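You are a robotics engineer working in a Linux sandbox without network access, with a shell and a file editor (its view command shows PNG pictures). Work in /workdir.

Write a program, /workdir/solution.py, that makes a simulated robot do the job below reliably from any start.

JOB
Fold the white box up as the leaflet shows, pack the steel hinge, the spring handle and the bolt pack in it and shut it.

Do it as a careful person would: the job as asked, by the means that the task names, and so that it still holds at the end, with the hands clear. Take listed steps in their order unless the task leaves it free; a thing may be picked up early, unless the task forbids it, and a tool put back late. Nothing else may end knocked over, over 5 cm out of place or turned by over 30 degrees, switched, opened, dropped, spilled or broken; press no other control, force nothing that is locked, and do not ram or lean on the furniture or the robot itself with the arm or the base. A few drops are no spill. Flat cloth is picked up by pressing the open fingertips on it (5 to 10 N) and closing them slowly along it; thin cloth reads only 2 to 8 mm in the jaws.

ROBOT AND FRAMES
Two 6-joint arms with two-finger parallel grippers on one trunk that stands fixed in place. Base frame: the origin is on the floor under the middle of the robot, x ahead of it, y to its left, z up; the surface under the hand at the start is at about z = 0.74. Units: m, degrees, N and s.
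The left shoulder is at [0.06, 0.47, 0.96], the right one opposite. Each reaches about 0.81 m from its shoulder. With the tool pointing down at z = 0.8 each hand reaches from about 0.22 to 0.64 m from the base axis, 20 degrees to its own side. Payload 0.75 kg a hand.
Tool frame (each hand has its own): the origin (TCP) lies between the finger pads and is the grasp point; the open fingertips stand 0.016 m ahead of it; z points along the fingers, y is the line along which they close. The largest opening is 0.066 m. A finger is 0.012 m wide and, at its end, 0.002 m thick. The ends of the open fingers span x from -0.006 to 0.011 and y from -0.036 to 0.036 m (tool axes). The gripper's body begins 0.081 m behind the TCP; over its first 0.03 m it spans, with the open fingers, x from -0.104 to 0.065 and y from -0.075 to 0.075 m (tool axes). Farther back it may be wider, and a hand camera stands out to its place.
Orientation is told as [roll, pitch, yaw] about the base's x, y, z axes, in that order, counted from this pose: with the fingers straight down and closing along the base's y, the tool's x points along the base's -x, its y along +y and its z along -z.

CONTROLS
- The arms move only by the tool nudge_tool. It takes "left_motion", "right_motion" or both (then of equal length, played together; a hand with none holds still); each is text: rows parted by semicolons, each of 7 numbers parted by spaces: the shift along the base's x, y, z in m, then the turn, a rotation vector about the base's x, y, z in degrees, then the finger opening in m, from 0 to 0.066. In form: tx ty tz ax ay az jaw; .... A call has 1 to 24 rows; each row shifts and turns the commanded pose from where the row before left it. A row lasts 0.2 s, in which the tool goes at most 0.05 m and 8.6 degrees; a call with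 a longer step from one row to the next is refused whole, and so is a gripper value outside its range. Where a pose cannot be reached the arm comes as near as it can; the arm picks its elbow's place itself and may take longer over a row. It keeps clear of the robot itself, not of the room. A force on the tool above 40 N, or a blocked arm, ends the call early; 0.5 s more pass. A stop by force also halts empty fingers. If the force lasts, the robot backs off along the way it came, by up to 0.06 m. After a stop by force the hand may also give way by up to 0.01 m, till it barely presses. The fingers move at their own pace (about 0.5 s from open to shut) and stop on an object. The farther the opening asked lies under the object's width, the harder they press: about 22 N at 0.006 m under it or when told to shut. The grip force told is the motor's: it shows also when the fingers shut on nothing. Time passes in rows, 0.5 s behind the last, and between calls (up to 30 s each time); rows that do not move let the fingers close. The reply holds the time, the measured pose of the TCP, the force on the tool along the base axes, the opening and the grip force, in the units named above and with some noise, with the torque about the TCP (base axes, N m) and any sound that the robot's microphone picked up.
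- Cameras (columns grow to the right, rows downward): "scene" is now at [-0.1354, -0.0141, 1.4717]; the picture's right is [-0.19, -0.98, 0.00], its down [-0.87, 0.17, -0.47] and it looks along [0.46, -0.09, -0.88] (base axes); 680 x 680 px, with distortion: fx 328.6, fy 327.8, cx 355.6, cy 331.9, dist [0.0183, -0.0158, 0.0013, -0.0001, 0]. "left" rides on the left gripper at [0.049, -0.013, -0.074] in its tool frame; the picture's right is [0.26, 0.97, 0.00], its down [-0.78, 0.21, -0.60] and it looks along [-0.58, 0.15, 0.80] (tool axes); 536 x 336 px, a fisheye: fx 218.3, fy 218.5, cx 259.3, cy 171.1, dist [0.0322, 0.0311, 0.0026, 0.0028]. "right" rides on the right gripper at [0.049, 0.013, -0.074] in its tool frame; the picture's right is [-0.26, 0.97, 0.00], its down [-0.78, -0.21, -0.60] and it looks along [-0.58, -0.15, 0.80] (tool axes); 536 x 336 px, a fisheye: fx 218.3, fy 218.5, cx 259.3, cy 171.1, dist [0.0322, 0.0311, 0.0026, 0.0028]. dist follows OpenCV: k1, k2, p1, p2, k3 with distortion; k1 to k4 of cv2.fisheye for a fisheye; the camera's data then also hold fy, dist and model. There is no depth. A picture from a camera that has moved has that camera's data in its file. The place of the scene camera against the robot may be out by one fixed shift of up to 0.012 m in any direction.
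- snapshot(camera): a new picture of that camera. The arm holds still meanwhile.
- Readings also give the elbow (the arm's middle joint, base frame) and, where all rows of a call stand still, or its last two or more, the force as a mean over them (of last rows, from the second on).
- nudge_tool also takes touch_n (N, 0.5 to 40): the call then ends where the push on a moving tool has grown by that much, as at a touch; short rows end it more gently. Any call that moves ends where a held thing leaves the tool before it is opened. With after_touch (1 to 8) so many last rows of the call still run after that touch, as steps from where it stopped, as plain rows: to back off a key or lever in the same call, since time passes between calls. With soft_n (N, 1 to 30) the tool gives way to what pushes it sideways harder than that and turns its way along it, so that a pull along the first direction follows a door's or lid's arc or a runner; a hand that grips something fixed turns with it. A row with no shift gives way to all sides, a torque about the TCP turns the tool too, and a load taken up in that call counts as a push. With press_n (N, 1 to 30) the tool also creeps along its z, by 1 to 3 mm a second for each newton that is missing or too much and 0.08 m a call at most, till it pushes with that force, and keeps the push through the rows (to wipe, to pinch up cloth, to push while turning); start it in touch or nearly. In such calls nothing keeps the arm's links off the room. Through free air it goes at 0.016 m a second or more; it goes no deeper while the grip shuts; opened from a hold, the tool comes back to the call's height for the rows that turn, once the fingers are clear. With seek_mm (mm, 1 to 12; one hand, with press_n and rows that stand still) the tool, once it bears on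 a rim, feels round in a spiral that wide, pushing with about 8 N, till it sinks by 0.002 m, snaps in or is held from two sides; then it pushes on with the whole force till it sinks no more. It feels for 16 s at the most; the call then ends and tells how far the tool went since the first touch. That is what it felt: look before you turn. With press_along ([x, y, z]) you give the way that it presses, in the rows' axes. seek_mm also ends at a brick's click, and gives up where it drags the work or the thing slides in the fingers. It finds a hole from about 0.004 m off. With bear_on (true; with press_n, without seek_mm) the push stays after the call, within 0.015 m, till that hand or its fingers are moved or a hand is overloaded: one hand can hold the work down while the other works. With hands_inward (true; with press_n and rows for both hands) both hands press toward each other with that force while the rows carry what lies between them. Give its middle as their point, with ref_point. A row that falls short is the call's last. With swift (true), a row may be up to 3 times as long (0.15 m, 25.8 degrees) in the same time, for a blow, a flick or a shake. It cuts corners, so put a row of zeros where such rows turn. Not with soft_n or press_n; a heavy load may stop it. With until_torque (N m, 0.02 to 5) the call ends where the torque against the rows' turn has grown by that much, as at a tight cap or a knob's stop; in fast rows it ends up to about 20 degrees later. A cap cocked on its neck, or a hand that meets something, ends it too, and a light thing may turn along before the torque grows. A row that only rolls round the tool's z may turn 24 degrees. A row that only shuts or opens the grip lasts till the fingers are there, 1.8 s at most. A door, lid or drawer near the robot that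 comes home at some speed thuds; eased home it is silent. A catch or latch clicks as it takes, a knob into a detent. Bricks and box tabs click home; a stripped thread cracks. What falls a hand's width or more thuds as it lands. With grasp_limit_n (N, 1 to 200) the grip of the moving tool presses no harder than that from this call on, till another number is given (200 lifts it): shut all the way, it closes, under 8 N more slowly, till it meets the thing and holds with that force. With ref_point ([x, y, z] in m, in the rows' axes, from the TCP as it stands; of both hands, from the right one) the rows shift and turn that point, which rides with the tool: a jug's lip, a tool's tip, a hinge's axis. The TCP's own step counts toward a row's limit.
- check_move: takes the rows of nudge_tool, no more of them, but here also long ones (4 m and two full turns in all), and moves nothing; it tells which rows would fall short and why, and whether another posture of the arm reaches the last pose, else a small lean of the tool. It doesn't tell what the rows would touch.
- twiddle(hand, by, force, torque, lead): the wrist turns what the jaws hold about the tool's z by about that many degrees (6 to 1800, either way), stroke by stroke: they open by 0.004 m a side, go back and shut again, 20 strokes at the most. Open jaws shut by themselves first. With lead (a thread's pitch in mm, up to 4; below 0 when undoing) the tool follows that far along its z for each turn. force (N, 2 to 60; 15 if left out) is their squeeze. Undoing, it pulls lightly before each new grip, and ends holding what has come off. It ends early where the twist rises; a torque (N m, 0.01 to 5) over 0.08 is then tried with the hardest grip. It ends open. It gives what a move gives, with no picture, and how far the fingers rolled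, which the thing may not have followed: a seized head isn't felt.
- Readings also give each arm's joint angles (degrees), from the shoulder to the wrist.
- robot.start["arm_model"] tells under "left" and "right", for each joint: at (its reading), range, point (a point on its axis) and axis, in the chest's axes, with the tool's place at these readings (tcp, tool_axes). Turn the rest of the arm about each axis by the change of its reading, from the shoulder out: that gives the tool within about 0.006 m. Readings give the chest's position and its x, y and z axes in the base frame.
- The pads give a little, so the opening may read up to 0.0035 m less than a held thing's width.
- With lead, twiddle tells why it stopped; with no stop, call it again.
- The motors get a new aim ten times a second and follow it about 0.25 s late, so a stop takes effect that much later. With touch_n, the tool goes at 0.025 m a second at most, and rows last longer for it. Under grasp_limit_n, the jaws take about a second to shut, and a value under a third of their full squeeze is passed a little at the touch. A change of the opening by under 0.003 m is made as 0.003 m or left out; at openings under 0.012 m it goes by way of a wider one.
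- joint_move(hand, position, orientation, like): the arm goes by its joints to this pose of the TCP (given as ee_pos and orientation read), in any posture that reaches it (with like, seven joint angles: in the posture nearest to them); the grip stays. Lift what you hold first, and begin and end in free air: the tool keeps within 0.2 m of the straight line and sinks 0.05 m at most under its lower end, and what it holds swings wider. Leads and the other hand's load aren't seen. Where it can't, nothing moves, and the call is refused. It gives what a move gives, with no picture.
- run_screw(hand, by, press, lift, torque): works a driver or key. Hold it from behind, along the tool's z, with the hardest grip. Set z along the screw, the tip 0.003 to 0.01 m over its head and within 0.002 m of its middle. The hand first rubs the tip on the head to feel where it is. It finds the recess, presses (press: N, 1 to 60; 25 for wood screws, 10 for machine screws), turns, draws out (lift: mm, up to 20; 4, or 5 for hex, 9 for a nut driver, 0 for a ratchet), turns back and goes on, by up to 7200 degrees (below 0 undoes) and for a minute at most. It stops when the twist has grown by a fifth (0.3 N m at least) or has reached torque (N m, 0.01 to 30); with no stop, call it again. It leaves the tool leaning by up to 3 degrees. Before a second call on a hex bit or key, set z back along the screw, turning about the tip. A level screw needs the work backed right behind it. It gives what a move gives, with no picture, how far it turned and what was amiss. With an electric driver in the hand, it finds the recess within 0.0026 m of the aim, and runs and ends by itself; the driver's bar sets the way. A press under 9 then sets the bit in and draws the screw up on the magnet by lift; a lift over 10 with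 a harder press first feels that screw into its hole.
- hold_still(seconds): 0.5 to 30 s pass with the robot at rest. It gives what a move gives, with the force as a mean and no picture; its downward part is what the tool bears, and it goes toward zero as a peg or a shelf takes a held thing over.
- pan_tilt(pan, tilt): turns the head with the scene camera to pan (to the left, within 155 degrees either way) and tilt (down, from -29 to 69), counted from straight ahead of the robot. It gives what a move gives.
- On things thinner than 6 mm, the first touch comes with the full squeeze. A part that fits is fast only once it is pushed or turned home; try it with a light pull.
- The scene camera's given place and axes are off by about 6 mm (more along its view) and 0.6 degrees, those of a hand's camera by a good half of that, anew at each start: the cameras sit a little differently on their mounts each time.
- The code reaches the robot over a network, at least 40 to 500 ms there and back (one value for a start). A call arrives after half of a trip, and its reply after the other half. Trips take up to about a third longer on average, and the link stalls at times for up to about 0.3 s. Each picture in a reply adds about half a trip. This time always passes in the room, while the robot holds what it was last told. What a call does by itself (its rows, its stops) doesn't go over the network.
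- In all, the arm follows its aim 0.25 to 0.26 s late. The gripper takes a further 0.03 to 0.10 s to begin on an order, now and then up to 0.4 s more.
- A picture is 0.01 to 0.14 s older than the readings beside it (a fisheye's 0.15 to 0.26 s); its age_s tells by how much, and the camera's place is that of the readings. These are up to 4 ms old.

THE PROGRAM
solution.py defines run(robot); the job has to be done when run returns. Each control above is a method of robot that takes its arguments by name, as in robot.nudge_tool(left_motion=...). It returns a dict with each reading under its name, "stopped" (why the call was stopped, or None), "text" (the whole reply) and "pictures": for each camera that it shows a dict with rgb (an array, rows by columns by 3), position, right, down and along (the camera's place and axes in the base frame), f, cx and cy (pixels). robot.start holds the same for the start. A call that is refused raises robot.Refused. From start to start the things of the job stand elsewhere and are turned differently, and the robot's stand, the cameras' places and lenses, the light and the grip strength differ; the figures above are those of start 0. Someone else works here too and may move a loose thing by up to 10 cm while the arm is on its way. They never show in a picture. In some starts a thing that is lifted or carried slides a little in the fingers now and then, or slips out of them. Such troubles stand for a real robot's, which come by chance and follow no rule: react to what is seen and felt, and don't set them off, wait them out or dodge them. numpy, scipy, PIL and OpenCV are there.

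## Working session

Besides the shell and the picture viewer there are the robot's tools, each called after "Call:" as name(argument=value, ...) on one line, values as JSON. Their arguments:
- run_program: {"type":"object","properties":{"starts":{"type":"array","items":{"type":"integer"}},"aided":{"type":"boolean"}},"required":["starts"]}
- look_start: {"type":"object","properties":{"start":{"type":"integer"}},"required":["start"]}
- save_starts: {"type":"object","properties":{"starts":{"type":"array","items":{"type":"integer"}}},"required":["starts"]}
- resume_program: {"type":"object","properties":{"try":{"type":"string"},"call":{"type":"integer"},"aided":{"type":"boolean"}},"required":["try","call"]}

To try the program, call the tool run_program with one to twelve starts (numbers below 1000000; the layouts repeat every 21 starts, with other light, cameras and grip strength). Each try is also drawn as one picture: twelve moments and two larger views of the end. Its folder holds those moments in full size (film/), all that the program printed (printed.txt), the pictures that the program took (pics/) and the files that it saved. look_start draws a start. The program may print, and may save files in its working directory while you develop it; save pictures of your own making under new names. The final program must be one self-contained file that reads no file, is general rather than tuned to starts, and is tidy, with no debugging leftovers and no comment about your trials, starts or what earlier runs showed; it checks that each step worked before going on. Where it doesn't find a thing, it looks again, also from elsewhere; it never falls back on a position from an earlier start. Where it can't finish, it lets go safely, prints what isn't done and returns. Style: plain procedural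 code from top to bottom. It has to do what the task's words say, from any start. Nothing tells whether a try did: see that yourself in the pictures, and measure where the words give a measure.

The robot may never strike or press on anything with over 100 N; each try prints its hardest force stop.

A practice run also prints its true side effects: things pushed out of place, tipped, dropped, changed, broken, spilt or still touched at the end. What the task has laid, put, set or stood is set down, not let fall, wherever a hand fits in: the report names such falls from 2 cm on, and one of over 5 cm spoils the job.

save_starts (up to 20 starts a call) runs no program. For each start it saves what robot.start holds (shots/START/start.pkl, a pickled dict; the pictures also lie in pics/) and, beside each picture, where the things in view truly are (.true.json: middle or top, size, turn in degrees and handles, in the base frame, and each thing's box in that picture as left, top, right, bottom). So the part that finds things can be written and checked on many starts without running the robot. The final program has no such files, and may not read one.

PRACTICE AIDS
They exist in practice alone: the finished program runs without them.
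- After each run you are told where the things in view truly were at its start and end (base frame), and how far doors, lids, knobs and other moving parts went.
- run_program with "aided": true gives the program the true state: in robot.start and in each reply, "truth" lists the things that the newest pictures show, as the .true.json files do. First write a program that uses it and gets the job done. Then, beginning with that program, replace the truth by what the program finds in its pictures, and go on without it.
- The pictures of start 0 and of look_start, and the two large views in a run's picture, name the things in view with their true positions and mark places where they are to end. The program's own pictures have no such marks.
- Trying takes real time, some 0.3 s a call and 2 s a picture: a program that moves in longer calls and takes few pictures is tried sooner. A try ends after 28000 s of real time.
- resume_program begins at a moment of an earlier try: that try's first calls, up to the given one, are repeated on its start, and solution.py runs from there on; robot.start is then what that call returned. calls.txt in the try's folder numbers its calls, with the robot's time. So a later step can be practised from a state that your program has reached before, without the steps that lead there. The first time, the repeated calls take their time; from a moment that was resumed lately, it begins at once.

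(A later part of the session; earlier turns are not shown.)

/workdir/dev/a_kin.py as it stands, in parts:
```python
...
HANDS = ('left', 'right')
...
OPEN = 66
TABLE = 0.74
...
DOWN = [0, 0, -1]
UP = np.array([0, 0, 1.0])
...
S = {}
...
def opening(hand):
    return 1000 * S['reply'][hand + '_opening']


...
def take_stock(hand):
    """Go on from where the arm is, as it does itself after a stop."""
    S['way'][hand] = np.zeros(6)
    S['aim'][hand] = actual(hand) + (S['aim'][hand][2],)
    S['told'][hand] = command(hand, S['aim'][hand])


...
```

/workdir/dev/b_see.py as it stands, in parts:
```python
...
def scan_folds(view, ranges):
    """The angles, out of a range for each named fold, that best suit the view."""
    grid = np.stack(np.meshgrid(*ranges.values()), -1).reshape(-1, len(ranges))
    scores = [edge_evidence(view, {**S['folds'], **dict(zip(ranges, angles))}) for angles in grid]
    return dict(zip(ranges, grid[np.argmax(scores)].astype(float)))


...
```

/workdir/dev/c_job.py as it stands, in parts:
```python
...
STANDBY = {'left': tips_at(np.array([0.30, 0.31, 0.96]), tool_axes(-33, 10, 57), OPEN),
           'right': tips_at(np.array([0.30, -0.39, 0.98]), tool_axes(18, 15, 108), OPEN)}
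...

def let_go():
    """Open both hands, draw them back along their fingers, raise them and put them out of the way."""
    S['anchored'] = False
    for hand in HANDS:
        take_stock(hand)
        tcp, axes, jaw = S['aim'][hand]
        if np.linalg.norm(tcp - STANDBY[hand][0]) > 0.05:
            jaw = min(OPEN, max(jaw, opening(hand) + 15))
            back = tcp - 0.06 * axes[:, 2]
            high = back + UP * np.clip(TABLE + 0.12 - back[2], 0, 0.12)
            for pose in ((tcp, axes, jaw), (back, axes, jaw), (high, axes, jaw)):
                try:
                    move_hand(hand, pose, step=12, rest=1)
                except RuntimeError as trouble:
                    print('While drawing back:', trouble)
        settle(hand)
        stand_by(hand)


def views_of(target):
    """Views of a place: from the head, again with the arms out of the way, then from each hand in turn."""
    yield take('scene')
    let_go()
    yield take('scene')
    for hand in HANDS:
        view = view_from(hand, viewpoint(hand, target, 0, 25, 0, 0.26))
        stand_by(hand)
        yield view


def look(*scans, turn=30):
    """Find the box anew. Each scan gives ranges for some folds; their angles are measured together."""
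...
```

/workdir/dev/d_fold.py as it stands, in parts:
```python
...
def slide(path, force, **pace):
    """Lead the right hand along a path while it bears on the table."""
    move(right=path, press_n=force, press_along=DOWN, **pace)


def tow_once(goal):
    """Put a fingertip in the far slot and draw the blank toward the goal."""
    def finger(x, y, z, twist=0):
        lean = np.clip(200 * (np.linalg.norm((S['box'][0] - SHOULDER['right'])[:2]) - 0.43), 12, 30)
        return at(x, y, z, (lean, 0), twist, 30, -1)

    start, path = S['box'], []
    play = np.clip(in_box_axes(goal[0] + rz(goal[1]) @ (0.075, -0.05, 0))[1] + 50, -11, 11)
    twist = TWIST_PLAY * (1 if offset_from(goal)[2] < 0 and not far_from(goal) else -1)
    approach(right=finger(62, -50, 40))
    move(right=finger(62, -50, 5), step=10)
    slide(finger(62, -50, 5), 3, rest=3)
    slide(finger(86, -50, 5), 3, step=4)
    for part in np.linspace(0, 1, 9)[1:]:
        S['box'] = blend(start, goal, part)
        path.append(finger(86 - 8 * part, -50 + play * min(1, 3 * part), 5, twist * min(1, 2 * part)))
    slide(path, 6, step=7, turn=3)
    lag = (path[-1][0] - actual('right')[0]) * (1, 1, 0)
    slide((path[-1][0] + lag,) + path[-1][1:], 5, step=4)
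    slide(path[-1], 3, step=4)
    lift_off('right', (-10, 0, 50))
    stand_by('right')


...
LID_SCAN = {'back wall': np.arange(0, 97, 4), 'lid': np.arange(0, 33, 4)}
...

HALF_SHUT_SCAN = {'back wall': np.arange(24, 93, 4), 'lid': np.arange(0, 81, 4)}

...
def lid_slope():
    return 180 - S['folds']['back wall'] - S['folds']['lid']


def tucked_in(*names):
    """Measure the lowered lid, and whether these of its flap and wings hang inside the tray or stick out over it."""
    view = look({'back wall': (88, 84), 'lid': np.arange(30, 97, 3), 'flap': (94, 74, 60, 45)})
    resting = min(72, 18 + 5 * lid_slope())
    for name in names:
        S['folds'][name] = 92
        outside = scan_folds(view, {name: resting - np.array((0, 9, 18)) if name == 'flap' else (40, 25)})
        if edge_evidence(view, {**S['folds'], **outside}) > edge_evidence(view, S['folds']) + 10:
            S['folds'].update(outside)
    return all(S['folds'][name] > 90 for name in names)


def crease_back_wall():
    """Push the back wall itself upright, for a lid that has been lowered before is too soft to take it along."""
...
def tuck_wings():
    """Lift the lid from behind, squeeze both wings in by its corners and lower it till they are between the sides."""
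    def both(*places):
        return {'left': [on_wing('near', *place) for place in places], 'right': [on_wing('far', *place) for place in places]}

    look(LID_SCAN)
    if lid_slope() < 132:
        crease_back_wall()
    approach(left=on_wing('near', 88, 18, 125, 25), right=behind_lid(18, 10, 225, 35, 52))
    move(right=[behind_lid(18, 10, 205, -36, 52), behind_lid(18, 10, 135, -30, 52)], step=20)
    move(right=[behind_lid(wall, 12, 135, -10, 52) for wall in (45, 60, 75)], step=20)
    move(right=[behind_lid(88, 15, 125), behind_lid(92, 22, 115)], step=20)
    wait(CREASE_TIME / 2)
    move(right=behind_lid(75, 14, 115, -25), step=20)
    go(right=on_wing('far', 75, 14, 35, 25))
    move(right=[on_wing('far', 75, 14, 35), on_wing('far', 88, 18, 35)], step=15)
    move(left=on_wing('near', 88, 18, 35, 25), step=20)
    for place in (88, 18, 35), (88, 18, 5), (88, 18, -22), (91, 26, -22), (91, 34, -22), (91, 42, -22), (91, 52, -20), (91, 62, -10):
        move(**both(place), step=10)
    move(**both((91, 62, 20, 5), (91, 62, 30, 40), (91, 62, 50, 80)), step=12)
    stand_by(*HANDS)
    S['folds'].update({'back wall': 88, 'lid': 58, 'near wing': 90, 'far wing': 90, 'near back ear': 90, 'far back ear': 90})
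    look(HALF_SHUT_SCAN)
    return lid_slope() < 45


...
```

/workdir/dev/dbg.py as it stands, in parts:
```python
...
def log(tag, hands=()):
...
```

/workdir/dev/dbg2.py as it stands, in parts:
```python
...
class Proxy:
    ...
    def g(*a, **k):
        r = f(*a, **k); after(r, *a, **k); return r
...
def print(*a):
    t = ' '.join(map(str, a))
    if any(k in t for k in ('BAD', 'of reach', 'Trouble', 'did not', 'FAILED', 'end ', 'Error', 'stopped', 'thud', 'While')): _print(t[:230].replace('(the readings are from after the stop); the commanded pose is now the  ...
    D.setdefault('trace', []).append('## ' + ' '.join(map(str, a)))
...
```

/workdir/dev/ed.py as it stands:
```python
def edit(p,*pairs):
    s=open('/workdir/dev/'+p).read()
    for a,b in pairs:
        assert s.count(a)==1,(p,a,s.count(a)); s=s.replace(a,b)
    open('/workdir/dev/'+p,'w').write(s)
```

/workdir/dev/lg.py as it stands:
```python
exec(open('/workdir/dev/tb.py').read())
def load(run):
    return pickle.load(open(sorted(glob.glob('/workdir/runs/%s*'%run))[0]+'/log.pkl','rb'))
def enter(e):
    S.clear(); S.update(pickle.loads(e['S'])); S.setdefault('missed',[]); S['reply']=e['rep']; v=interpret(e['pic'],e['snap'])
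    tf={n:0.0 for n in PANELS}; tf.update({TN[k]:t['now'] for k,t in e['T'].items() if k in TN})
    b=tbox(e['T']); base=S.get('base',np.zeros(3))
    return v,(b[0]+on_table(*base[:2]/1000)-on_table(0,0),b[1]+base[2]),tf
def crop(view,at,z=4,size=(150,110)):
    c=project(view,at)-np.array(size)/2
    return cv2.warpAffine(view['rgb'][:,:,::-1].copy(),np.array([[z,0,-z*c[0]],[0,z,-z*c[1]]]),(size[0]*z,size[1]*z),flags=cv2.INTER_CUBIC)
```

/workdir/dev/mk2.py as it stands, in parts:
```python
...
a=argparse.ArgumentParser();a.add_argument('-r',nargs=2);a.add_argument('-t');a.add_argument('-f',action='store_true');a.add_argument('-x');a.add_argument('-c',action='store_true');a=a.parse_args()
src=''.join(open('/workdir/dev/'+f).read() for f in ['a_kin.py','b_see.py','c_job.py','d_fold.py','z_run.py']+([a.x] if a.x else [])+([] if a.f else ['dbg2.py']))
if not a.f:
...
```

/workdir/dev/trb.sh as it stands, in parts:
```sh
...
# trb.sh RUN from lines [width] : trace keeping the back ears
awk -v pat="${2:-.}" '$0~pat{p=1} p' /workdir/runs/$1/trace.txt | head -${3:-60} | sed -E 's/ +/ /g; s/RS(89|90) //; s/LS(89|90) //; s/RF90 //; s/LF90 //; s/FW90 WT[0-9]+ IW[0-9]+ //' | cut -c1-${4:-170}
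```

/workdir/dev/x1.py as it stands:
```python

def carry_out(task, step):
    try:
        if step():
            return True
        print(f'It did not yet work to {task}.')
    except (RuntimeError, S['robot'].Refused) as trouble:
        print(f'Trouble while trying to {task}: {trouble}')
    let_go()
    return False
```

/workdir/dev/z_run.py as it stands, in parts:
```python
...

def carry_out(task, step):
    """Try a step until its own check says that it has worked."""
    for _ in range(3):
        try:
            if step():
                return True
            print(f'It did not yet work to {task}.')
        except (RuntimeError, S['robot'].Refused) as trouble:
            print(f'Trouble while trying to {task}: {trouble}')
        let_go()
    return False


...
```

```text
truly, at the end (base frame, m): white box middle [0.417, 0.052, 0.741], turned 167.0 degrees; white box inside top [0.417, 0.05, 0.743], turned 167.0 degrees; bolt pack middle [0.395, 0.077, 0.753], turned -102.0 degrees; white box right front ear middle [0.379, 0.141, 0.768], turned to 89.6 degrees (shut 90.0, open 0.0); white box wall top middle [0.435, 0.128, 0.795], turned to 83.8 degrees (shut 90.0, open 0.0); white box front wall middle [0.435, 0.132, 0.768], turned to 89.5 degrees (shut 90.0, open 0.0); white box inner wall middle [0.434, 0.125, 0.769], turned to 95.4 degrees (shut 90.0, open 0.0); leaflet middle [0.553, -0.49, 0.873], turned -137.0 degrees; white box right lid wing middle [0.336, 0.067, 0.773], turned to 88.0 degrees (shut 90.0, open 0.0); white box right side middle [0.333, 0.071, 0.768], turned to 89.3 degrees (shut 90.0, open 0.0); white box lid middle [0.416, 0.046, 0.794], turned to 91.6 degrees (shut 90.0, open 0.0); white box left front ear middle [0.49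, 0.116, 0.768], turned to 89.6 degrees (shut 90.0, open 0.0); white box right back ear middle [0.344, -0.012, 0.768], turned to 89.6 degrees (shut 90.0, open 0.0); white box left side middle [0.502, 0.033, 0.768], turned to 90.1 degrees (shut 90.0, open 0.0); white box back wall middle [0.399, -0.028, 0.768], turned to 89.1 degrees (shut 90.0, open 0.0); white box left back ear middle [0.456, -0.037, 0.768], turned to 89.6 degrees (shut 90.0, open 0.0)
truly, parts that move: white box right front ear turns from 90 (shut) to 0 (open) degrees: -0 at the start, -12.3 to 138 on the way, 89.6 at the end; white box inner wall turns from 90 (shut) to 0 (open) degrees: -0 at the start, -0 to 110.1 on the way, 95.4 at the end; white box wall top turns from 90 (shut) to 0 (open) degrees: -0 at the start, -0 to 102.1 on the way, 83.8 at the end; white box front wall turns from 90 (shut) to 0 (open) degrees: -0 at the start, -0 to 90.5 on the way, 89.5 at the end; white box right side turns from 90 (shut) to 0 (open) degrees: -0 at the start, -2.6 to 140.6 on the way, 89.3 at the end; white box left side turns from 90 (shut) to 0 (open) degrees: -0 at the start, -0 to 137.7 on the way, 90.1 at the end; white box left front ear turns from 90 (shut) to 0 (open) degrees: -0 at the start, -6.2 to 146.7 on the way, 89.6 at the end; white box left back ear turns from 90 (shut) to 0 (open) degrees: 0 at the start, -6.2 to 149.9 on the way, 89.6 at the end
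   !! 330 ['stopped in row 2 (left hand): the held thing left the tool; the commanded pose is now the measured one']
It did not yet work to tuck_wings.
472 look s -1,-0,0 BW~96 LID~32(BAD) | s296 n267 a75 RS89 LS89 RF90 LF90 RB90 LB89 FW90 WT83 IW96 BW86 LID48 LW85 RW86 FL71
end 526 s332 n258 a77 RS89 LS90 RF90 LF90 RB90 LB90 FW90 WT84 IW95 BW89 LID92 LW89 RW88 FL93 click, click

start 1035: the program ran to its end; ended at 1017 s after 456 calls; force stops 1, the hardest at 40 N; side effects: none; picture: runs/086_start1035/film.png
truly, at the start (base frame, m): white box middle [0.354, -0.123, 0.741], turned 127.0 degrees; steel hinge middle [0.456, 0.101, 0.749], turned -140.0 degrees; white box inside top [0.352, -0.124, 0.743], turned 127.0 degrees; spring handle middle [0.555, 0.053, 0.752], turned -167.0 degrees; bolt pack middle [0.596, -0.177, 0.75], turned -115.0 degrees; white box right front ear middle [0.373, 0.032, 0.741], turned to -0.0 degrees (shut 90.0, open 0.0); white box left side middle [0.421, -0.214, 0.741], turned to -0.0 degrees (shut 90.0, open 0.0); white box left back ear middle [0.335, -0.278, 0.741], turned to 0.0 degrees (shut 90.0, open 0.0); white box back wall middle [0.267, -0.187, 0.741], turned to -0.0 degrees (shut 90.0, open 0.0); white box right side middle [0.286, -0.032, 0.741], turned to -0.0 degrees (shut 90.0, open 0.0); white box left front ear middle [0.507, -0.149, 0.741], turned to -0.0 degrees (shut 90.0, open 0.0); white box front wall middle [0.441, -0.058, 0.741], turned to -0.0 degrees (shut 90.0, open 0.0); white box wall top middle [0.465, -0.04, 0.741], turned to -0.0 degrees (shut 90.0, open 0.0); white box inner wall middle [0.488, -0.023, 0.741], turned to -0.0 degrees (shut 90.0, open 0.0); white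 box left lid wing middle [0.243, -0.333, 0.741], turned to 0.0 degrees (shut 90.0, open 0.0); white box lid middle [0.184, -0.249, 0.741], turned to 0.0 degrees (shut 90.0, open 0.0)
truly, at the end (base frame, m): white box middle [0.407, 0.032, 0.741], turned 166.0 degrees; steel hinge middle [0.445, 0.047, 0.752], turned 76.0 degrees; bolt pack middle [0.383, 0.054, 0.753], turned -102.0 degrees; white box wall top middle [0.425, 0.108, 0.795], turned to 82.1 degrees (shut 90.0, open 0.0); white box front wall middle [0.426, 0.111, 0.768], turned to 89.5 degrees (shut 90.0, open 0.0); white box inner wall middle [0.424, 0.104, 0.769], turned to 97.0 degrees (shut 90.0, open 0.0); leaflet middle [0.56, -0.476, 0.873], turned -134.0 degrees; white box right lid wing middle [0.326, 0.049, 0.774], turned to 87.9 degrees (shut 90.0, open 0.0); white box right side middle [0.322, 0.052, 0.768], turned to 89.2 degrees (shut 90.0, open 0.0); white box lid middle [0.405, 0.026, 0.795], turned to 90.6 degrees (shut 90.0, open 0.0); white box left side middle [0.491, 0.011, 0.768], turned to 89.2 degrees (shut 90.0, open 0.0); white box back wall middle [0.387, -0.048, 0.768], turned to 89.3 degrees (shut 90.0, open 0.0)
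truly, parts that move: white box right front ear turns from 90 (shut) to 0 (open) degrees: -0 at the start, -10.2 to 139.1 on the way, 89.6 at the end; white box left side turns from 90 (shut) to 0 (open) degrees: -0 at the start, -0 to 137.6 on the way, 89.2 at the end; white box left back ear turns from 90 (shut) to 0 (open) degrees: 0 at the start, -6.2 to 150.8 on the way, 89.9 at the end; white box back wall turns from 90 (shut) to 0 (open) degrees: -0 at the start, -0.7 to 90.5 on the way, 89.3 at the end; white box right side turns from 90 (shut) to 0 (open) degrees: -0 at the start, -3.3 to 139.6 on the way, 89.2 at the end; white box left front ear turns from 90 (shut) to 0 (open) degrees: -0 at the start, -6.2 to 146 on the way, 89.6 at the end; white box front wall turns from 90 (shut) to 0 (open) degrees: -0 at the start, -0 to 90.6 on the way, 89.5 at the end; white box wall top turns from 90 (shut) to 0 (open) degrees: -0 at the start, -0 to 101.7 on the way, 82.1 at the end
   !! 41 ['stopped in row 1 (left hand): the force on the tool passed its limit at 40 N ']
Trouble while trying to clear_the_way: stopped in row 1 (left hand): the force on the tool passed its limit at 40 N 
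   !! 296 ['stopped in row 4 (left hand): the held thing left the tool; the commanded pose is now the measured one']
end 456 s310 n265 a76 RS89 LS89 RF90 LF90 RB90 LB90 FW90 WT82 IW97 BW89 LID91 LW88 RW88 FL94 click, click

start 1069: the program ran to its end; ended at 1151 s after 515 calls; force stops 0; side effects: none; picture: runs/086_start1069/film.png
truly, at the start (base frame, m): white box middle [0.409, -0.227, 0.741], turned 124.0 degrees; steel hinge middle [0.4, 0.058, 0.749], turned -146.0 degrees; white box inside top [0.407, -0.228, 0.743], turned 124.0 degrees; spring handle middle [0.502, -0.016, 0.752], turned -120.0 degrees; bolt pack middle [0.586, -0.038, 0.75], turned -92.0 degrees; leaflet middle [0.483, -0.544, 0.873], turned -144.0 degrees; white box left side middle [0.471, -0.322, 0.741], turned to -0.0 degrees (shut 90.0, open 0.0); white box left back ear middle [0.381, -0.381, 0.741], turned to 0.0 degrees (shut 90.0, open 0.0); white box left front ear middle [0.561, -0.262, 0.741], turned to -0.0 degrees (shut 90.0, open 0.0); white box right front ear middle [0.436, -0.074, 0.741], turned to -0.0 degrees (shut 90.0, open 0.0); white box back wall middle [0.318, -0.287, 0.741], turned to -0.0 degrees (shut 90.0, open 0.0); white box right side middle [0.346, -0.133, 0.741], turned to -0.0 degrees (shut 90.0, open 0.0); white box left lid wing middle [0.286, -0.431, 0.741], turned to 0.0 degrees (shut 90.0, open 0.0); white box front wall middle [0.499, -0.168, 0.741], turned to -0.0 degrees (shut 90.0, open 0.0); white box wall top middle [0.524, -0.151, 0.741], turned to -0.0 degrees (shut 90.0, open 0.0); white box lid middle [0.232, -0.344, 0.741], turned to 0.0 degrees (shut 90.0, open 0.0)
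truly, at the end (base frame, m): white box middle [0.404, 0.026, 0.741], turned 168.0 degrees; steel hinge middle [0.441, 0.034, 0.752], turned -102.0 degrees; spring handle middle [0.393, -0.009, 0.755], turned -12.0 degrees; bolt pack middle [0.381, 0.048, 0.753], turned -102.0 degrees; leaflet middle [0.483, -0.544, 0.873], turned -144.0 degrees; white box right front ear middle [0.365, 0.114, 0.768], turned to 89.6 degrees (shut 90.0, open 0.0); white box wall top middle [0.421, 0.102, 0.795], turned to 84.1 degrees (shut 90.0, open 0.0); white box front wall middle [0.422, 0.106, 0.768], turned to 89.5 degrees (shut 90.0, open 0.0); white box inner wall middle [0.42, 0.099, 0.769], turned to 95.1 degrees (shut 90.0, open 0.0); white box right lid wing middle [0.323, 0.042, 0.775], turned to 87.9 degrees (shut 90.0, open 0.0); white box right side middle [0.319, 0.044, 0.768], turned to 89.2 degrees (shut 90.0, open 0.0); white box lid middle [0.403, 0.021, 0.796], turned to 88.9 degrees (shut 90.0, open 0.0); white box left side middle [0.489, 0.007, 0.768], turned to 89.2 degrees (shut 90.0, open 0.0); white box back wall middle [0.387, -0.054, 0.768], turned to 90.4 degrees (shut 90.0, open 0.0)
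truly, parts that move: white box left side turns from 90 (shut) to 0 (open) degrees: -0 at the start, -0 to 139.4 on the way, 89.2 at the end; white box left back ear turns from 90 (shut) to 0 (open) degrees: 0 at the start, -9.9 to 151.9 on the way, 90 at the end; white box left front ear turns from 90 (shut) to 0 (open) degrees: -0 at the start, -9.9 to 144.9 on the way, 89.6 at the end; white box right front ear turns from 90 (shut) to 0 (open) degrees: -0 at the start, -16.6 to 138.8 on the way, 89.6 at the end; white box back wall turns from 90 (shut) to 0 (open) degrees: -0 at the start, -0.9 to 90.5 on the way, 90.4 at the end; white box right side turns from 90 (shut) to 0 (open) degrees: -0 at the start, -1.6 to 142.2 on the way, 89.2 at the end; white box left lid wing turns from 90 (shut) to 0 (open) degrees: 0 at the start, -0.1 to 112.1 on the way, 87.4 at the end; white box front wall turns from 90 (shut) to 0 (open) degrees: -0 at the start, -0 to 90.5 on the way, 89.5 at the end
   !! 64 ['stopped in row 7 (right hand): the held thing left the tool; the commanded pose is now the measured one']
It did not yet work to raise_near_side.
end 515 s304 n267 a78 RS89 LS89 RF90 LF90 RB90 LB90 FW90 WT84 IW95 BW90 LID89 LW87 RW88 FL95 click, click

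start 1091: the program ran to its end; ended at 1087 s after 456 calls; force stops 0; side effects: none; picture: runs/086_start1091/film.png
truly, at the start (base frame, m): white box middle [0.342, -0.239, 0.741], turned 101.0 degrees; steel hinge middle [0.485, 0.053, 0.749], turned -150.0 degrees; white box inside top [0.341, -0.239, 0.743], turned 101.0 degrees; spring handle middle [0.516, -0.016, 0.752], turned -124.0 degrees; bolt pack middle [0.573, -0.068, 0.75], turned -119.0 degrees; white box right front ear middle [0.426, -0.107, 0.741], turned to -0.0 degrees (shut 90.0, open 0.0); white box right side middle [0.32, -0.128, 0.741], turned to -0.0 degrees (shut 90.0, open 0.0); white box left side middle [0.364, -0.35, 0.741], turned to -0.0 degrees (shut 90.0, open 0.0); white box left front ear middle [0.47, -0.328, 0.741], turned to -0.0 degrees (shut 90.0, open 0.0); white box left back ear middle [0.259, -0.37, 0.741], turned to 0.0 degrees (shut 90.0, open 0.0); white box right back ear middle [0.215, -0.149, 0.741], turned to 0.0 degrees (shut 90.0, open 0.0); leaflet middle [0.518, -0.528, 0.873], turned -145.0 degrees; white box front wall middle [0.449, -0.217, 0.741], turned to -0.0 degrees (shut 90.0, open 0.0); white box back wall middle [0.236, -0.26, 0.741], turned to -0.0 degrees (shut 90.0, open 0.0); white box wall top middle [0.478, -0.212, 0.741], turned to -0.0 degrees (shut 90.0, open 0.0); white box inner wall middle [0.507, -0.206, 0.741], turned to -0.0 degrees (shut 90.0, open 0.0)
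truly, at the end (base frame, m): white box middle [0.403, 0.02, 0.741], turned 166.0 degrees; steel hinge middle [0.444, 0.039, 0.752], turned 76.0 degrees; spring handle middle [0.395, -0.016, 0.755], turned -14.0 degrees; white box right front ear middle [0.366, 0.11, 0.768], turned to 89.6 degrees (shut 90.0, open 0.0); white box wall top middle [0.422, 0.096, 0.795], turned to 83.7 degrees (shut 90.0, open 0.0); leaflet middle [0.518, -0.528, 0.873], turned -145.0 degrees; white box front wall middle [0.422, 0.1, 0.768], turned to 89.5 degrees (shut 90.0, open 0.0); white box inner wall middle [0.421, 0.093, 0.769], turned to 95.5 degrees (shut 90.0, open 0.0); white box right lid wing middle [0.322, 0.039, 0.774], turned to 87.9 degrees (shut 90.0, open 0.0); white box right side middle [0.318, 0.041, 0.768], turned to 89.2 degrees (shut 90.0, open 0.0); white box lid middle [0.402, 0.016, 0.795], turned to 89.3 degrees (shut 90.0, open 0.0); white box back wall middle [0.383, -0.059, 0.768], turned to 90.5 degrees (shut 90.0, open 0.0); white box left side middle [0.487, -0.001, 0.768], turned to 89.2 degrees (shut 90.0, open 0.0)
truly, parts that move: white box right front ear turns from 90 (shut) to 0 (open) degrees: -0 at the start, -10.1 to 139.9 on the way, 89.6 at the end; white box right side turns from 90 (shut) to 0 (open) degrees: -0 at the start, -9.9 to 139.6 on the way, 89.2 at the end; white box left side turns from 90 (shut) to 0 (open) degrees: -0 at the start, -0 to 138.3 on the way, 89.2 at the end; white box left front ear turns from 90 (shut) to 0 (open) degrees: -0 at the start, -7.6 to 145.2 on the way, 89.6 at the end; white box left back ear turns from 90 (shut) to 0 (open) degrees: 0 at the start, -7.5 to 149.5 on the way, 88.7 at the end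; white box right back ear turns from 90 (shut) to 0 (open) degrees: 0 at the start, -10.1 to 150.7 on the way, 89.7 at the end; white box front wall turns from 90 (shut) to 0 (open) degrees: -0 at the start, -0 to 90.5 on the way, 89.5 at the end; white box back wall turns from 90 (shut) to 0 (open) degrees: -0 at the start, -0.9 to 90.5 on the way, 90.5 at the end
end 456 s299 n271 a76 RS89 LS89 RF90 LF90 RB90 LB89 FW90 WT84 IW96 BW90 LID89 LW86 RW88 FL95 click, click
```

```bash
cd /workdir/dev; echo 884; grep -n -B8 -A3 'passed its limit' ../runs/086_start884/trace.txt | cut -c1-200; echo 1035; grep -n -B6 -A3 'passed its limit' ../runs/086_start1035/trace.txt | cut -c1-200; echo 1069; grep -n -B16 -A4 'did not yet' ../runs/086_start1069/trace.txt | cut -c1-200
```

```text
884
55- 86   s62 n306 a47  | r 239,-248,119 e -2,-0,-16 F 3,-1,-3 j50 L14
56- 88   s62 n306 a47  | r -127,-179,241 e -1,-1,1 F 3,-2,1 j66 L14
57-##  88 carry bolt pack right (0, (16, 16)) to 310,550 was off -1,-0
58-## == tow 89
59- 91   s62 n306 a47  | r 77,-50,42 e 0,0,-1 F -4,0,1 j30 L12
60- 93   s62 n306 a47  | r 75,-50,6 e -2,-0,-2 F -2,-1,4 j30 L12
61- 94   s62 n306 a47  | r 75,-50,6 e -2,-0,-2 F -3,-1,7 j30 L12
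62- 95   s71 n306 a48  | r 101,-50,6 e 0,0,-2 F -7,-1,6 j30 L12
63:##    !! 96 ['stopped in row 8 (right hand): the force on the tool passed its limit at 40 N (the readings are from after the stop); the commanded pose is now the measured one']
64:## Trouble while trying to tow: stopped in row 8 (right hand): the force on the tool passed its limit at 40 N (the readings are from after the stop); the commanded pose is now the measured one
65- 98   s97 n303 a50  | l 198,243,223 e 0,-1,3 F 0,-2,2 j66 L1
66- 99   s92 n303 a50  | r -77,-84,5 e 2,-0,1 F 1,-0,0 j48 L11
67-100   s86 n303 a49  | r -97,-82,59 e -7,-0,-3 F 6,1,-3 j48 L10
1035
13- 31   s163 n337 a37  | r -214,-170,244 e -1,1,4 F 4,-1,1 j66 L15
14-##     cal views [9] base -4.2,-9.1,-0.1 edge 0.000
15-## == clear_the_way 34
16- 36   s163 n337 a37  | l 229,41,115 e -2,-2,4 F 1,8,1 j66 L26
17- 39   s163 n337 a37  | l 274,12,20 e -1,-1,1 F -2,9,2 j53 L26
18- 40   s163 n337 a37  | l 274,11,4 e -2,-2,-15 F -2,9,7 j54 L26
19:##    !! 41 ['stopped in row 1 (left hand): the force on the tool passed its limit at 40 N (the readings are from after the stop); the commanded pose is now the measured one']
20:## Trouble while trying to clear_the_way: stopped in row 1 (left hand): the force on the tool passed its limit at 40 N (the readings are from after the stop); the commanded pose is now the measured
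21- 42   s163 n337 a37  | l 273,10,4 e -2,-0,0 F 1,-4,-0 j55 L26
22- 43   s163 n337 a37  | l 248,31,48 e -1,2,-6 F 0,-11,-4 j55 L27
23- 44   s163 n337 a37  | l 246,31,102 e -2,1,-5 F -0,-1,-4 j55 L26
1069
141-210   s308 n261 a49 LS66 | r -36,-94,87 e -0,-0,-4 F 2,-0,-3 j30 L19
142-211   s308 n261 a49 LS66 | r -387,-204,242 e -2,0,2 F 3,-2,0 j66 L14
143-## 212 look s -0,-1,-1 LS~60 | s308 n261 a49 LS66
144-213   s308 n261 a49 LS66 | l 45,140,92 e 1,-1,2 F -1,1,2 j40 L-27 | r -27,-2,86 e -2,1,-5 F -4,-0,2 j0 L24
145-215   s308 n261 a49 LS66 | r -31,-3,1 e -6,-0,-5 F -7,-0,4 j0 L23
146-216   s311 n260 a49 LS66 | r -27,-3,1 e -2,0,-5 F -8,-1,11 j0 L24
147-217   s313 n260 a49 LS66 | l 45,135,-2 e 4,-6,2 F -1,3,2 j40 L-27
148-218   s315 n267 a46 RS5 LS65 | l 45,28,29 e 2,-4,2 F -1,6,2 j40 L-28
149-220   s317 n267 a46 RS5 LS65 | l 46,79,96 e 2,-3,4 F 0,-1,-4 j40 L-27
150-221   s317 n267 a46 RS5 LS65 | l 45,-132,86 e 3,2,-0 F -1,9,1 j0 L-25
151-222   s317 n267 a46 RS5 LS61 | l 44,-138,41 e 2,-4,0 F -1,7,4 j0 L-25
152-223   s316 n267 a46 RS5 LS138 LF-5 LB-5 | l 46,-66,32 e 4,-10,15 F -1,5,8 j0 L-26
153-225   s317 n266 a46 RS5 LS82 | l 44,-107,83 e 2,-1,-1 F 0,-5,-4 j0 L-25
154-226   s315 n267 a46 RS5 LS82 | r -31,-3,70 e -3,0,-16 F -1,-0,-4 j0 L23
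155-228   s315 n267 a46 RS5 LS82 | l 136,260,228 e 1,3,8 F 0,-5,1 j66 L2 | r -394,-204,243 e -4,2,3 F 3,-1,0 j66 L13
156-## 229 look s -0,0,-0 RS~8 LS~80 | s315 n267 a46 RS5 LS82
157:## It did not yet work to raise_near_side.
158-231   s315 n267 a46 RS5 LS82 | l 119,268,223 e -0,-2,3 F 0,1,2 j66 L2
159-233   s315 n267 a46 RS5 LS82 | r -385,-216,239 e -1,0,-1 F -4,1,-1 j66 L13
160-## 234 look s -0,0,-0 RS~12 LS~80 | s315 n267 a46 RS5 LS82
161-235   s315 n267 a46 RS5 LS82 | l 45,138,94 e 1,-4,4 F -2,4,2 j40 L-27 | r -26,-1,87 e -1,2,-4 F -6,-1,1 j0 L24
```

```bash
cd /workdir/dev; grep -n -B8 -A30 'did not yet' ../runs/086_start1020/trace.txt | sed -E 's/RS(89|90|91) //; s/LS(89|90) //; s/RF90 //; s/LF90 //; s/FW90 WT[0-9]+ IW[0-9]+ //' | cut -c1-170
```

```text
359-459   s291 n272 a75 RB90 LB90 BW89 LID25 LW102 RW116 FL71 | l -37,40,146 e -11,17,-4 F -6,-0,1 j66 L-7 | r -37,-51,138 e -11,-29,-1 F -4,-2,2 j66 L50
360-460   s292 n272 a75 RB90 LB90 BW90 LID32 LW102 RW115 FL71 | l -23,39,137 e -10,17,-4 F -4,0,1 j66 L-8 | r -24,-51,130 e -10,-30,-0 F -6,-3,2 j66 L50
361-461   s291 n273 a75 RB90 LB90 BW90 LID41 LW103 RW116 FL71 | l -10,38,125 e -9,16,-5 F -5,0,-0 j66 L-9 | r -12,-51,119 e -9,-30,-1 F -6,-2,3 j66 L51
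362-462   s291 n273 a75 RB90 LB90 BW90 LID52 LW103 RW118 FL71 | l 2,38,109 e -9,13,-6 F -5,-1,-1 j66 L-9 | r -2,-51,105 e -9,-28,0 F -6,-3,4 j66 L52
363-463   s293 n269 a76 RB90 LB90 BW90 LID63 LW103 RW116 FL71 | l 17,41,92 e -4,7,-6 F -6,-6,-5 j66 L-8 | r 11,-48,88 e -4,-16,-0 F -7,0,6 j66 L52
364-464   s296 n267 a75 RB90 LB89 BW86 LID48 LW85 RW86 FL71 | l -15,127,169 e 0,1,0 F -1,-1,-4 j66 L-8 | r -24,-123,151 e -2,1,-8 F 0,0,-4 j66 L51
365-466   s296 n267 a75 RB90 LB89 BW86 LID48 LW85 RW86 FL71 | l 254,180,223 e 1,1,3 F -2,-5,1 j66 L-3 | r -418,-25,244 e -2,3,4 F 2,-4,2 j66 L9
366-## 467 look s -1,-0,0 BW~88 LID~44 | s296 n267 a75 RB90 LB89 BW86 LID48 LW85 RW86 FL71
367:## It did not yet work to tuck_wings.
368-469   s296 n267 a75 RB90 LB89 BW86 LID48 LW85 RW86 FL71 | l 255,168,223 e -1,-1,3 F -1,-0,2 j66 L-3
369-471   s296 n267 a75 RB90 LB89 BW86 LID48 LW85 RW86 FL71 | r -421,-12,239 e -0,0,-1 F 1,-1,1 j66 L8
370-## 472 look s -1,-0,0 BW~96 LID~32(BAD) | s296 n267 a75 RB90 LB89 BW86 LID48 LW85 RW86 FL71
371-473   s296 n267 a75 RB90 LB89 BW86 LID48 LW85 RW86 FL71 | l 129,-5,82 e -1,-5,2 F 1,4,1 j0 L-42 | r -251,-11,88 e -1,-1,-2 F -0,-1,2 j0 L51
372-475   s296 n267 a75 RB90 LB89 BW86 LID48 LW85 RW86 FL71 | l 95,-3,24 e 0,-3,2 F 2,4,2 j0 L-42 | r -181,-10,36 e -1,-0,-2 F -3,2,3 j0 L51
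373-476   s297 n267 a76 RB90 LB90 BW90 LID34 LW85 RW69 FL71 | l 85,-6,23 e 3,-6,1 F 3,4,2 j0 L-42 | r -88,-12,34 e -4,-1,-4 F -8,4,4 j0 L51
374-478   s298 n267 a76 RB90 LB89 BW46 LID30 LW85 RW68 FL71 | l 130,-2,82 e -0,-2,2 F -1,-6,-4 j0 L-42 | r -250,-11,91 e 0,-1,1 F 2,-3,-4 j0 L51
375-479   s298 n267 a76 RB90 LB89 BW46 LID30 LW85 RW68 FL71 | l 256,168,226 e 0,-1,6 F -1,-4,1 j66 L-3 | r -422,-12,242 e -1,1,2 F 2,-4,1 j66 L9
376-## 480 look s 1,-0,1 BW~40 LID~36 | s298 n267 a76 RB90 LB89 BW46 LID30 LW66 RW68 FL71
377-482   s298 n267 a76 RB90 LB89 BW46 LID30 LW66 RW68 FL71 | l -74,180,167 e -2,1,1 F 6,4,-0 j66 L4 | r -315,-24,151 e -1,1,-3 F -0,-2,3 j0 L51
378-484   s298 n267 a76 RB90 LB89 BW46 LID30 LW66 RW68 FL71 | r -267,-25,52 e -2,0,-3 F -2,3,3 j0 L51
379-485   s298 n267 a76 RB90 LB89 BW59 LID32 LW66 RW68 FL71 | r -115,-26,181 e -3,-1,-5 F -4,3,0 j0 L51
380-486   s298 n267 a76 RB90 LB89 BW75 LID47 LW66 RW68 FL71 | r -37,-25,155 e -3,-0,-5 F -6,3,2 j0 L44
381-488   s298 n267 a76 RB90 LB89 BW55 LID34 LW66 RW68 FL71 | r -123,-24,164 e -0,1,-3 F 5,-5,-3 j0 L45
382-489   s298 n268 a76 RB90 LB89 BW53 LID32 LW65 RW68 FL71 | r -119,-88,147 e -4,1,-5 F -4,5,0 j66 L48
383-490   s298 n268 a76 RB90 LB89 BW74 LID39 LW65 RW68 FL71 | r -51,-79,141 e -3,-1,-7 F -5,5,-0 j66 L48
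384-491   s298 n268 a76 RB90 LB89 BW74 LID39 LW65 RW68 FL71 | l -73,88,167 e -1,-1,1 F 8,4,-1 j66 L4
385-492   s298 n268 a76 RB90 LB89 BW74 LID39 LW65 RW68 FL71 | l -49,78,158 e -1,-2,-1 F -9,-6,-1 j66 L4 | r -50,-80,142 e -3,-1,-6 F -5,6,0 j66 L47
386-493   s297 n267 a76 RB90 LB89 BW70 LID42 LW73 RW81 FL71 | l -53,57,159 e -5,7,0 F 8,10,-0 j66 L4 | r -54,-60,142 e -7,-12,-6 F 5,-8,-2 j66 L48
387-494   s298 n269 a77 RB90 LB89 BW64 LID47 LW90 RW114 FL71 | l -64,45,158 e -17,22,-1 F 11,16,-1 j66 L4 | r -63,-55,142 e -16,-32,-6 F 4,-14,-3 j66 L49
388-495   s298 n271 a78 RB90 LB89 BW71 LID50 LW106 RW115 FL71 | l -42,41,146 e -17,18,-4 F -7,-1,0 j66 L-7 | r -39,-51,137 e -13,-29,-2 F -5,-2,2 j66 L50
389-496   s298 n271 a78 RB90 LB93 BW73 LID56 LW106 RW115 FL71 | l -28,40,137 e -15,17,-4 F -6,1,-0 j66 L-8 | r -26,-51,128 e -12,-29,-2 F -6,-2,4 j66 L50
390-497   s298 n272 a79 LS92 RB90 LB118 BW78 LID56 LW108 RW116 FL71 | l -16,39,131 e -15,16,0 F -3,2,2 j66 L-8 | r -16,-51,121 e -12,-30,1 F -9,-1,6 j66 L51
391-498   s310 n272 a78 LS92 RB90 LB122 BW79 LID56 LW108 RW114 FL71 | l -1,32,122 e -12,8,7 F -4,1,4 j66 L-9 | r -3,-57,118 e -10,-34,13 F -14,0,16 j66 L53
392-499   s322 n265 a77 LS92 RB90 LB122 BW81 LID56 LW108 RW107 FL71 | l 9,34,112 e -11,1,14 F -6,-2,6 j66 L-10 | r 13,-58,114 e -2,-25,25 F -12,3,21 j66 L55
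393-500   s325 n265 a76 LS91 RB90 LB89 BW82 LID56 LW89 RW86 FL71 | l -18,125,171 e -2,-1,3 F -2,-1,-3 j66 L-8 | r -24,-123,151 e -2,0,-8 F -2,2,-2 j66 L50
394-502   s325 n265 a76 LS91 RB90 LB89 BW82 LID56 LW89 RW86 FL71 | l 256,161,225 e -1,-1,5 F -2,-4,0 j66 L-4 | r -424,0,243 e -0,1,3 F 1,-2,2 j66 L8
395-## 503 look s -2,-1,-0 BW~84 LID~52 | s325 n265 a76 LS91 RB90 LB89 BW82 LID56 LW89 RW86 FL71
396-## == tuck_flap 503
397-## 504 look s -2,-0,-0 BW~84 LID~54 FL~74 | s325 n265 a76 LS91 RB90 LB89 BW82 LID56 LW89 RW86 FL71
```

```bash
cd /workdir/dev; cat > /tmp/e5.py <<'EOF'
import sys; sys.path.insert(0,'/workdir/dev')
from ed import edit
s=open('d_fold.py').read()
s=s.replace("HALF_SHUT_SCAN = {'back wall': np.arange(24, 93, 4), 'lid': np.arange(0, 81, 4)}","SHUTTING_SCAN = {'back wall': np.arange(12, 93, 4), 'lid': np.arange(4, 81, 4)}").replace('HALF_SHUT_SCAN','SHUTTING_SCAN')
open('d_fold.py','w').write(s)
edit('d_fold.py',
("""    look(LID_SCAN)
    if lid_slope() < 132:
        crease_back_wall()
""","""    if lid_stays_down():
        return True
    if lid_slope() < 132:
        crease_back_wall()
"""),
("""    look(SHUTTING_SCAN)
    return lid_slope() < 45""","""    return lid_stays_down()"""),
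("""def tucked_in(""","""def lid_stays_down():
    \"\"\"It does so only with its wings between the sides.\"\"\"
    look(SHUTTING_SCAN)
    return lid_slope() < 58


def tucked_in("""),
("slide(path, 6, step=7, turn=3)","slide(path, 6, step=4, turn=2)"))
EOF
python3 /tmp/e5.py; cat > /tmp/q2.py <<'EOF'
exec(open('/workdir/dev/lg.py').read())
for d in sorted(glob.glob('/workdir/runs/08[16]_*')):
    L=[e for e in pickle.load(open(d+'/log.pkl','rb')) if e['step']=='tuck_wings' and e['snap']=='scene']
    out=[]
    for e in (L[0],L[-1]):
        view,b,tf=enter(e); S['box']=b
        t=time.time(); r=scan_folds(view,SHUTTING_SCAN); out.append('%.0f,%.0f (%.0f,%.0f)'%(*r.values(),tf['back wall'],tf['lid']))
    print(d[-10:],out,'%.1f'%(time.time()-t))
EOF
python3 /tmp/q2.py; grep -B6 'passed its limit' ../runs/081_start713/trace.txt | cut -c1-120; ./mk2.py -r 086_start884,081_start713 tow -t tow
```

```text
1_start509 ['20,12 (22,10)', '88,52 (90,52)'] 1.5
1_start531 ['20,12 (20,11)', '28,44 (65,36)'] 1.3
1_start553 ['20,12 (21,11)', '84,56 (88,51)'] 1.6
1_start576 ['20,12 (22,10)', '84,60 (90,53)'] 1.5
1_start602 ['20,12 (21,10)', '88,64 (90,62)'] 1.7
1_start624 ['20,12 (21,11)', '88,68 (90,63)'] 1.7
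1_start646 ['20,12 (21,11)', '88,60 (90,60)'] 1.4
1_start668 ['24,8 (21,12)', '92,64 (90,65)'] 1.6
1_start691 ['24,8 (20,11)', '80,68 (84,63)'] 1.8
1_start713 ['20,12 (22,10)', '84,60 (89,54)'] 1.8
1_start727 ['20,12 (21,11)', '88,68 (90,63)'] 1.7
1_start753 ['24,4 (20,11)', '88,64 (90,63)'] 1.5
_start1020 ['24,4 (22,10)', '84,52 (82,56)'] 1.5
_start1035 ['24,8 (21,11)', '88,60 (90,59)'] 1.7
_start1069 ['20,12 (21,10)', '88,64 (90,63)'] 1.5
_start1091 ['20,12 (20,11)', '88,52 (88,52)'] 1.4
6_start840 ['24,8 (22,11)', '92,48 (89,53)'] 1.6
6_start862 ['28,4 (22,10)', '88,60 (90,57)'] 1.3
6_start884 ['24,4 (21,10)', '88,64 (90,61)'] 1.2
6_start906 ['24,4 (22,9)', '88,64 (90,62)'] 1.2
6_start928 ['20,12 (21,11)', '92,60 (90,63)'] 1.1
6_start953 ['16,16 (20,11)', '84,68 (90,60)'] 1.2
6_start976 ['20,12 (22,10)', '88,64 (90,63)'] 1.5
6_start998 ['20,12 (21,11)', '88,56 (89,55)'] 1.5
##  88 carry bolt pack right (0, (28, 28)) to 350,530 was off -1,-7
## == tow 89
 91   s73 n411 a11  | r 77,-51,42 e 0,-1,-2 F -3,-2,2 j30 L12
 93   s73 n411 a11  | r 75,-51,7 e -1,-1,-1 F 1,-0,3 j30 L12
 94   s73 n411 a11  | r 75,-51,5 e -1,-1,-3 F -3,-2,10 j30 L12
 95   s81 n414 a12  | r 99,-48,5 e -2,2,-4 F -4,-1,2 j30 L12
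##    !! 96 ['stopped in row 5 (right hand): the force on the tool passed its limit at 40 N (the readings are from after
## Trouble while trying to tow: stopped in row 5 (right hand): the force on the tool passed its limit at 40 N (the readi
try 086_start884 call 89 156.4
try 081_start713 call 89 167.7
```

Call:
resume_program(try="086_start884", call=89, aided=true)

```text
start 884: the program ran to its end; ended at 189 s after 15 calls; force stops 0; side effects: none; picture: runs/087_start884/film.png
truly, at the start (base frame, m): white box middle [0.26, -0.173, 0.741], turned 137.0 degrees; steel hinge middle [0.456, 0.068, 0.749], turned -119.0 degrees; white box inside top [0.259, -0.174, 0.743], turned 137.0 degrees; spring handle middle [0.527, 0.034, 0.752], turned -145.0 degrees; bolt pack middle [0.521, -0.081, 0.75], turned -112.0 degrees; white box left side middle [0.343, -0.25, 0.741], turned to -0.0 degrees (shut 90.0, open 0.0); white box left front ear middle [0.416, -0.171, 0.741], turned to -0.0 degrees (shut 90.0, open 0.0); white box left back ear middle [0.27, -0.329, 0.741], turned to 0.0 degrees (shut 90.0, open 0.0); white box front wall middle [0.334, -0.094, 0.741], turned to -0.0 degrees (shut 90.0, open 0.0); white box back wall middle [0.187, -0.253, 0.741], turned to -0.0 degrees (shut 90.0, open 0.0); white box wall top middle [0.354, -0.072, 0.741], turned to -0.0 degrees (shut 90.0, open 0.0); white box right front ear middle [0.25, -0.017, 0.741], turned to -0.0 degrees (shut 90.0, open 0.0); white box inner wall middle [0.374, -0.05, 0.741], turned to -0.0 degrees (shut 90.0, open 0.0); white box left lid wing middle [0.19, -0.4, 0.741], turned to 0.0 degrees (shut 90.0, open 0.0); white box right side middle [0.177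, -0.096, 0.741], turned to -0.0 degrees (shut 90.0, open 0.0); white box lid middle [0.117, -0.328, 0.741], turned to 0.0 degrees (shut 90.0, open 0.0)
truly, at the end (base frame, m): white box middle [0.362, -0.015, 0.742], turned 147.0 degrees; steel hinge middle [0.598, 0.216, 0.749], turned -25.0 degrees; white box inside top [0.361, -0.016, 0.743], turned 147.0 degrees; spring handle middle [0.541, -0.245, 0.752], turned -153.0 degrees; bolt pack middle [0.607, -0.17, 0.75], turned -150.0 degrees; white box left lid wing middle [0.333, -0.251, 0.742], turned to 0.0 degrees (shut 90.0, open 0.0); white box lid flap middle [0.195, -0.276, 0.742], turned to 0.0 degrees (shut 90.0, open 0.0); leaflet middle [0.511, -0.518, 0.873], turned -139.0 degrees; white box right front ear middle [0.325, 0.137, 0.742], turned to 0.1 degrees (shut 90.0, open 0.0); white box lid middle [0.248, -0.193, 0.741], turned to 0.0 degrees (shut 90.0, open 0.0); white box inner wall middle [0.452, 0.126, 0.742], turned to 0.0 degrees (shut 90.0, open 0.0); white box left back ear middle [0.399, -0.166, 0.742], turned to 0.0 degrees (shut 90.0, open 0.0); white box wall top middle [0.437, 0.102, 0.742], turned to 0.0 degrees (shut 90.0, open 0.0); white box right side middle [0.267, 0.046, 0.742], turned to 0.0 degrees (shut 90.0, open 0.0); white box front wall middle [0.42, 0.076, 0.742], turned to 0.0 degrees (shut 90.0, open 0.0); white box back wall middle [0.304, -0.106, 0.742], turned to -0.0 degrees (shut 90.0, open 0.0)
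truly, parts that move: white box left side turns from 90 (shut) to 0 (open) degrees: -0 at the start, -0 to -0 on the way, 0 at the end; white box left front ear turns from 90 (shut) to 0 (open) degrees: -0 at the start, -0 to 0.1 on the way, 0.1 at the end; white box left back ear turns from 90 (shut) to 0 (open) degrees: 0 at the start, 0 to 0 on the way, 0 at the end; white box front wall turns from 90 (shut) to 0 (open) degrees: -0 at the start, -0 to -0 on the way, 0 at the end; white box back wall turns from 90 (shut) to 0 (open) degrees: -0 at the start, -0.1 to -0 on the way, -0 at the end; white box wall top turns from 90 (shut) to 0 (open) degrees: -0 at the start, -0 to -0 on the way, 0 at the end; white box right front ear turns from 90 (shut) to 0 (open) degrees: -0 at the start, -0 to 0.1 on the way, 0.1 at the end; white box inner wall turns from 90 (shut) to 0 (open) degrees: -0 at the start, -0 to -0 on the way, 0 at the end
end 104 s245 n267 a57
```

```bash
cd /workdir/dev; cat ../runs/087_*/trace.txt | cut -c1-150
```

```text
## == tow 89
##  90 look s 0,0,0  | s62 n306 a47 
 91   s62 n306 a47  | r 77,-50,42 e -0,0,-1 F -4,-1,2 j30 L12
 93   s62 n306 a47  | r 75,-49,6 e -1,1,-2 F 0,-1,4 j30 L12
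 94   s62 n306 a47  | r 75,-49,6 e -1,1,-2 F -1,0,7 j30 L12
 95   s73 n306 a48  | r 101,-49,6 e 0,1,-2 F -8,-0,6 j30 L12
 98   s247 n267 a57  | r 93,-45,10 e 2,-3,-2 F -10,-1,9 j30 L27
 99   s247 n267 a57  | r 92,-44,10 e 3,-4,-2 F 10,-2,1 j30 L27
100   s248 n267 a57  | r 93,-44,10 e 2,-2,-2 F -10,-0,9 j30 L27
101   s245 n267 a57  | r 77,-42,46 e -4,-0,-15 F 10,-0,-4 j30 L25
103   s245 n267 a57  | r -344,-194,243 e 2,3,3 F 3,-2,1 j66 L13
## 104 look s 0,0,0  | s245 n267 a57 
## end 104 s245 n267 a57  
```

```bash
cd /workdir/dev; cat > /tmp/e6.py <<'EOF'
import sys; sys.path.insert(0,'/workdir/dev')
from ed import edit
s=open('c_job.py').read()
a=s.index('def let_go'); b=s.index('def views_of')
s=s[:a]+'''def attempt(action, *arguments, **options):
    """What the action gives, or None where trouble cuts it short."""
    try:
        return action(*arguments, **options)
    except (RuntimeError, ValueError, S['robot'].Refused) as trouble:
        print(f'Trouble in {action.__name__}: {trouble}')
        return None


def draw_back(hand):
    """Set down what the hand holds, open it, draw it back along its fingers and raise it."""
    if S['aim'][hand][2] == 0 and opening(hand) > 12:
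        attempt(move_hand, hand, S['aim'][hand], rest=40, press_n=2, press_along=DOWN)
        take_stock(hand)
    tcp, axes, jaw = S['aim'][hand]
    jaw = min(OPEN, max(jaw, opening(hand) + 15))
    back = tcp - 0.06 * axes[:, 2]
    for place in tcp, back, back + UP * np.clip(TABLE + 0.12 - back[2], 0, 0.12):
        attempt(move_hand, hand, (place, axes, jaw), step=12, rest=1)


def let_go():
    """Free both hands and put them out of the way."""
    S['anchored'] = False
    for hand in HANDS:
        take_stock(hand)
        if np.linalg.norm(S['aim'][hand][0] - STANDBY[hand][0]) > 0.05:
            draw_back(hand)
        attempt(settle, hand)
        attempt(stand_by, hand)


'''+s[b:]
open('c_job.py','w').write(s)
s=open('z_run.py').read()
a=s.index('def carry_out'); b=s.index('def run')
s=s[:a]+'''def carry_out(task, step):
    """Try a step until its own check says that it has worked."""
    for _ in range(3):
        if attempt(step):
            return True
        print(f'It did not yet work to {task}.')
        let_go()
    return False


'''+s[b:]
open('z_run.py','w').write(s)
open('x1.py','w').write('''

def carry_out(task, step):
    if attempt(step):
        return True
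    print(f'It did not yet work to {task}.')
    let_go()
    return False
''')
open('x2.py','w').write('''

_go = go
def go(**goals):
    _go(**goals)
    if any(g[2] == 0 and opening(h) > 12 for h, g in goals.items()) and not S.get('once'):
        S['once'] = True
        raise RuntimeError('test')
''')
EOF
python3 /tmp/e6.py; ./mk2.py -r 086_start976 pack -t pack -x x2.py
```

```text
try 086_start976 call 337 772.1
```

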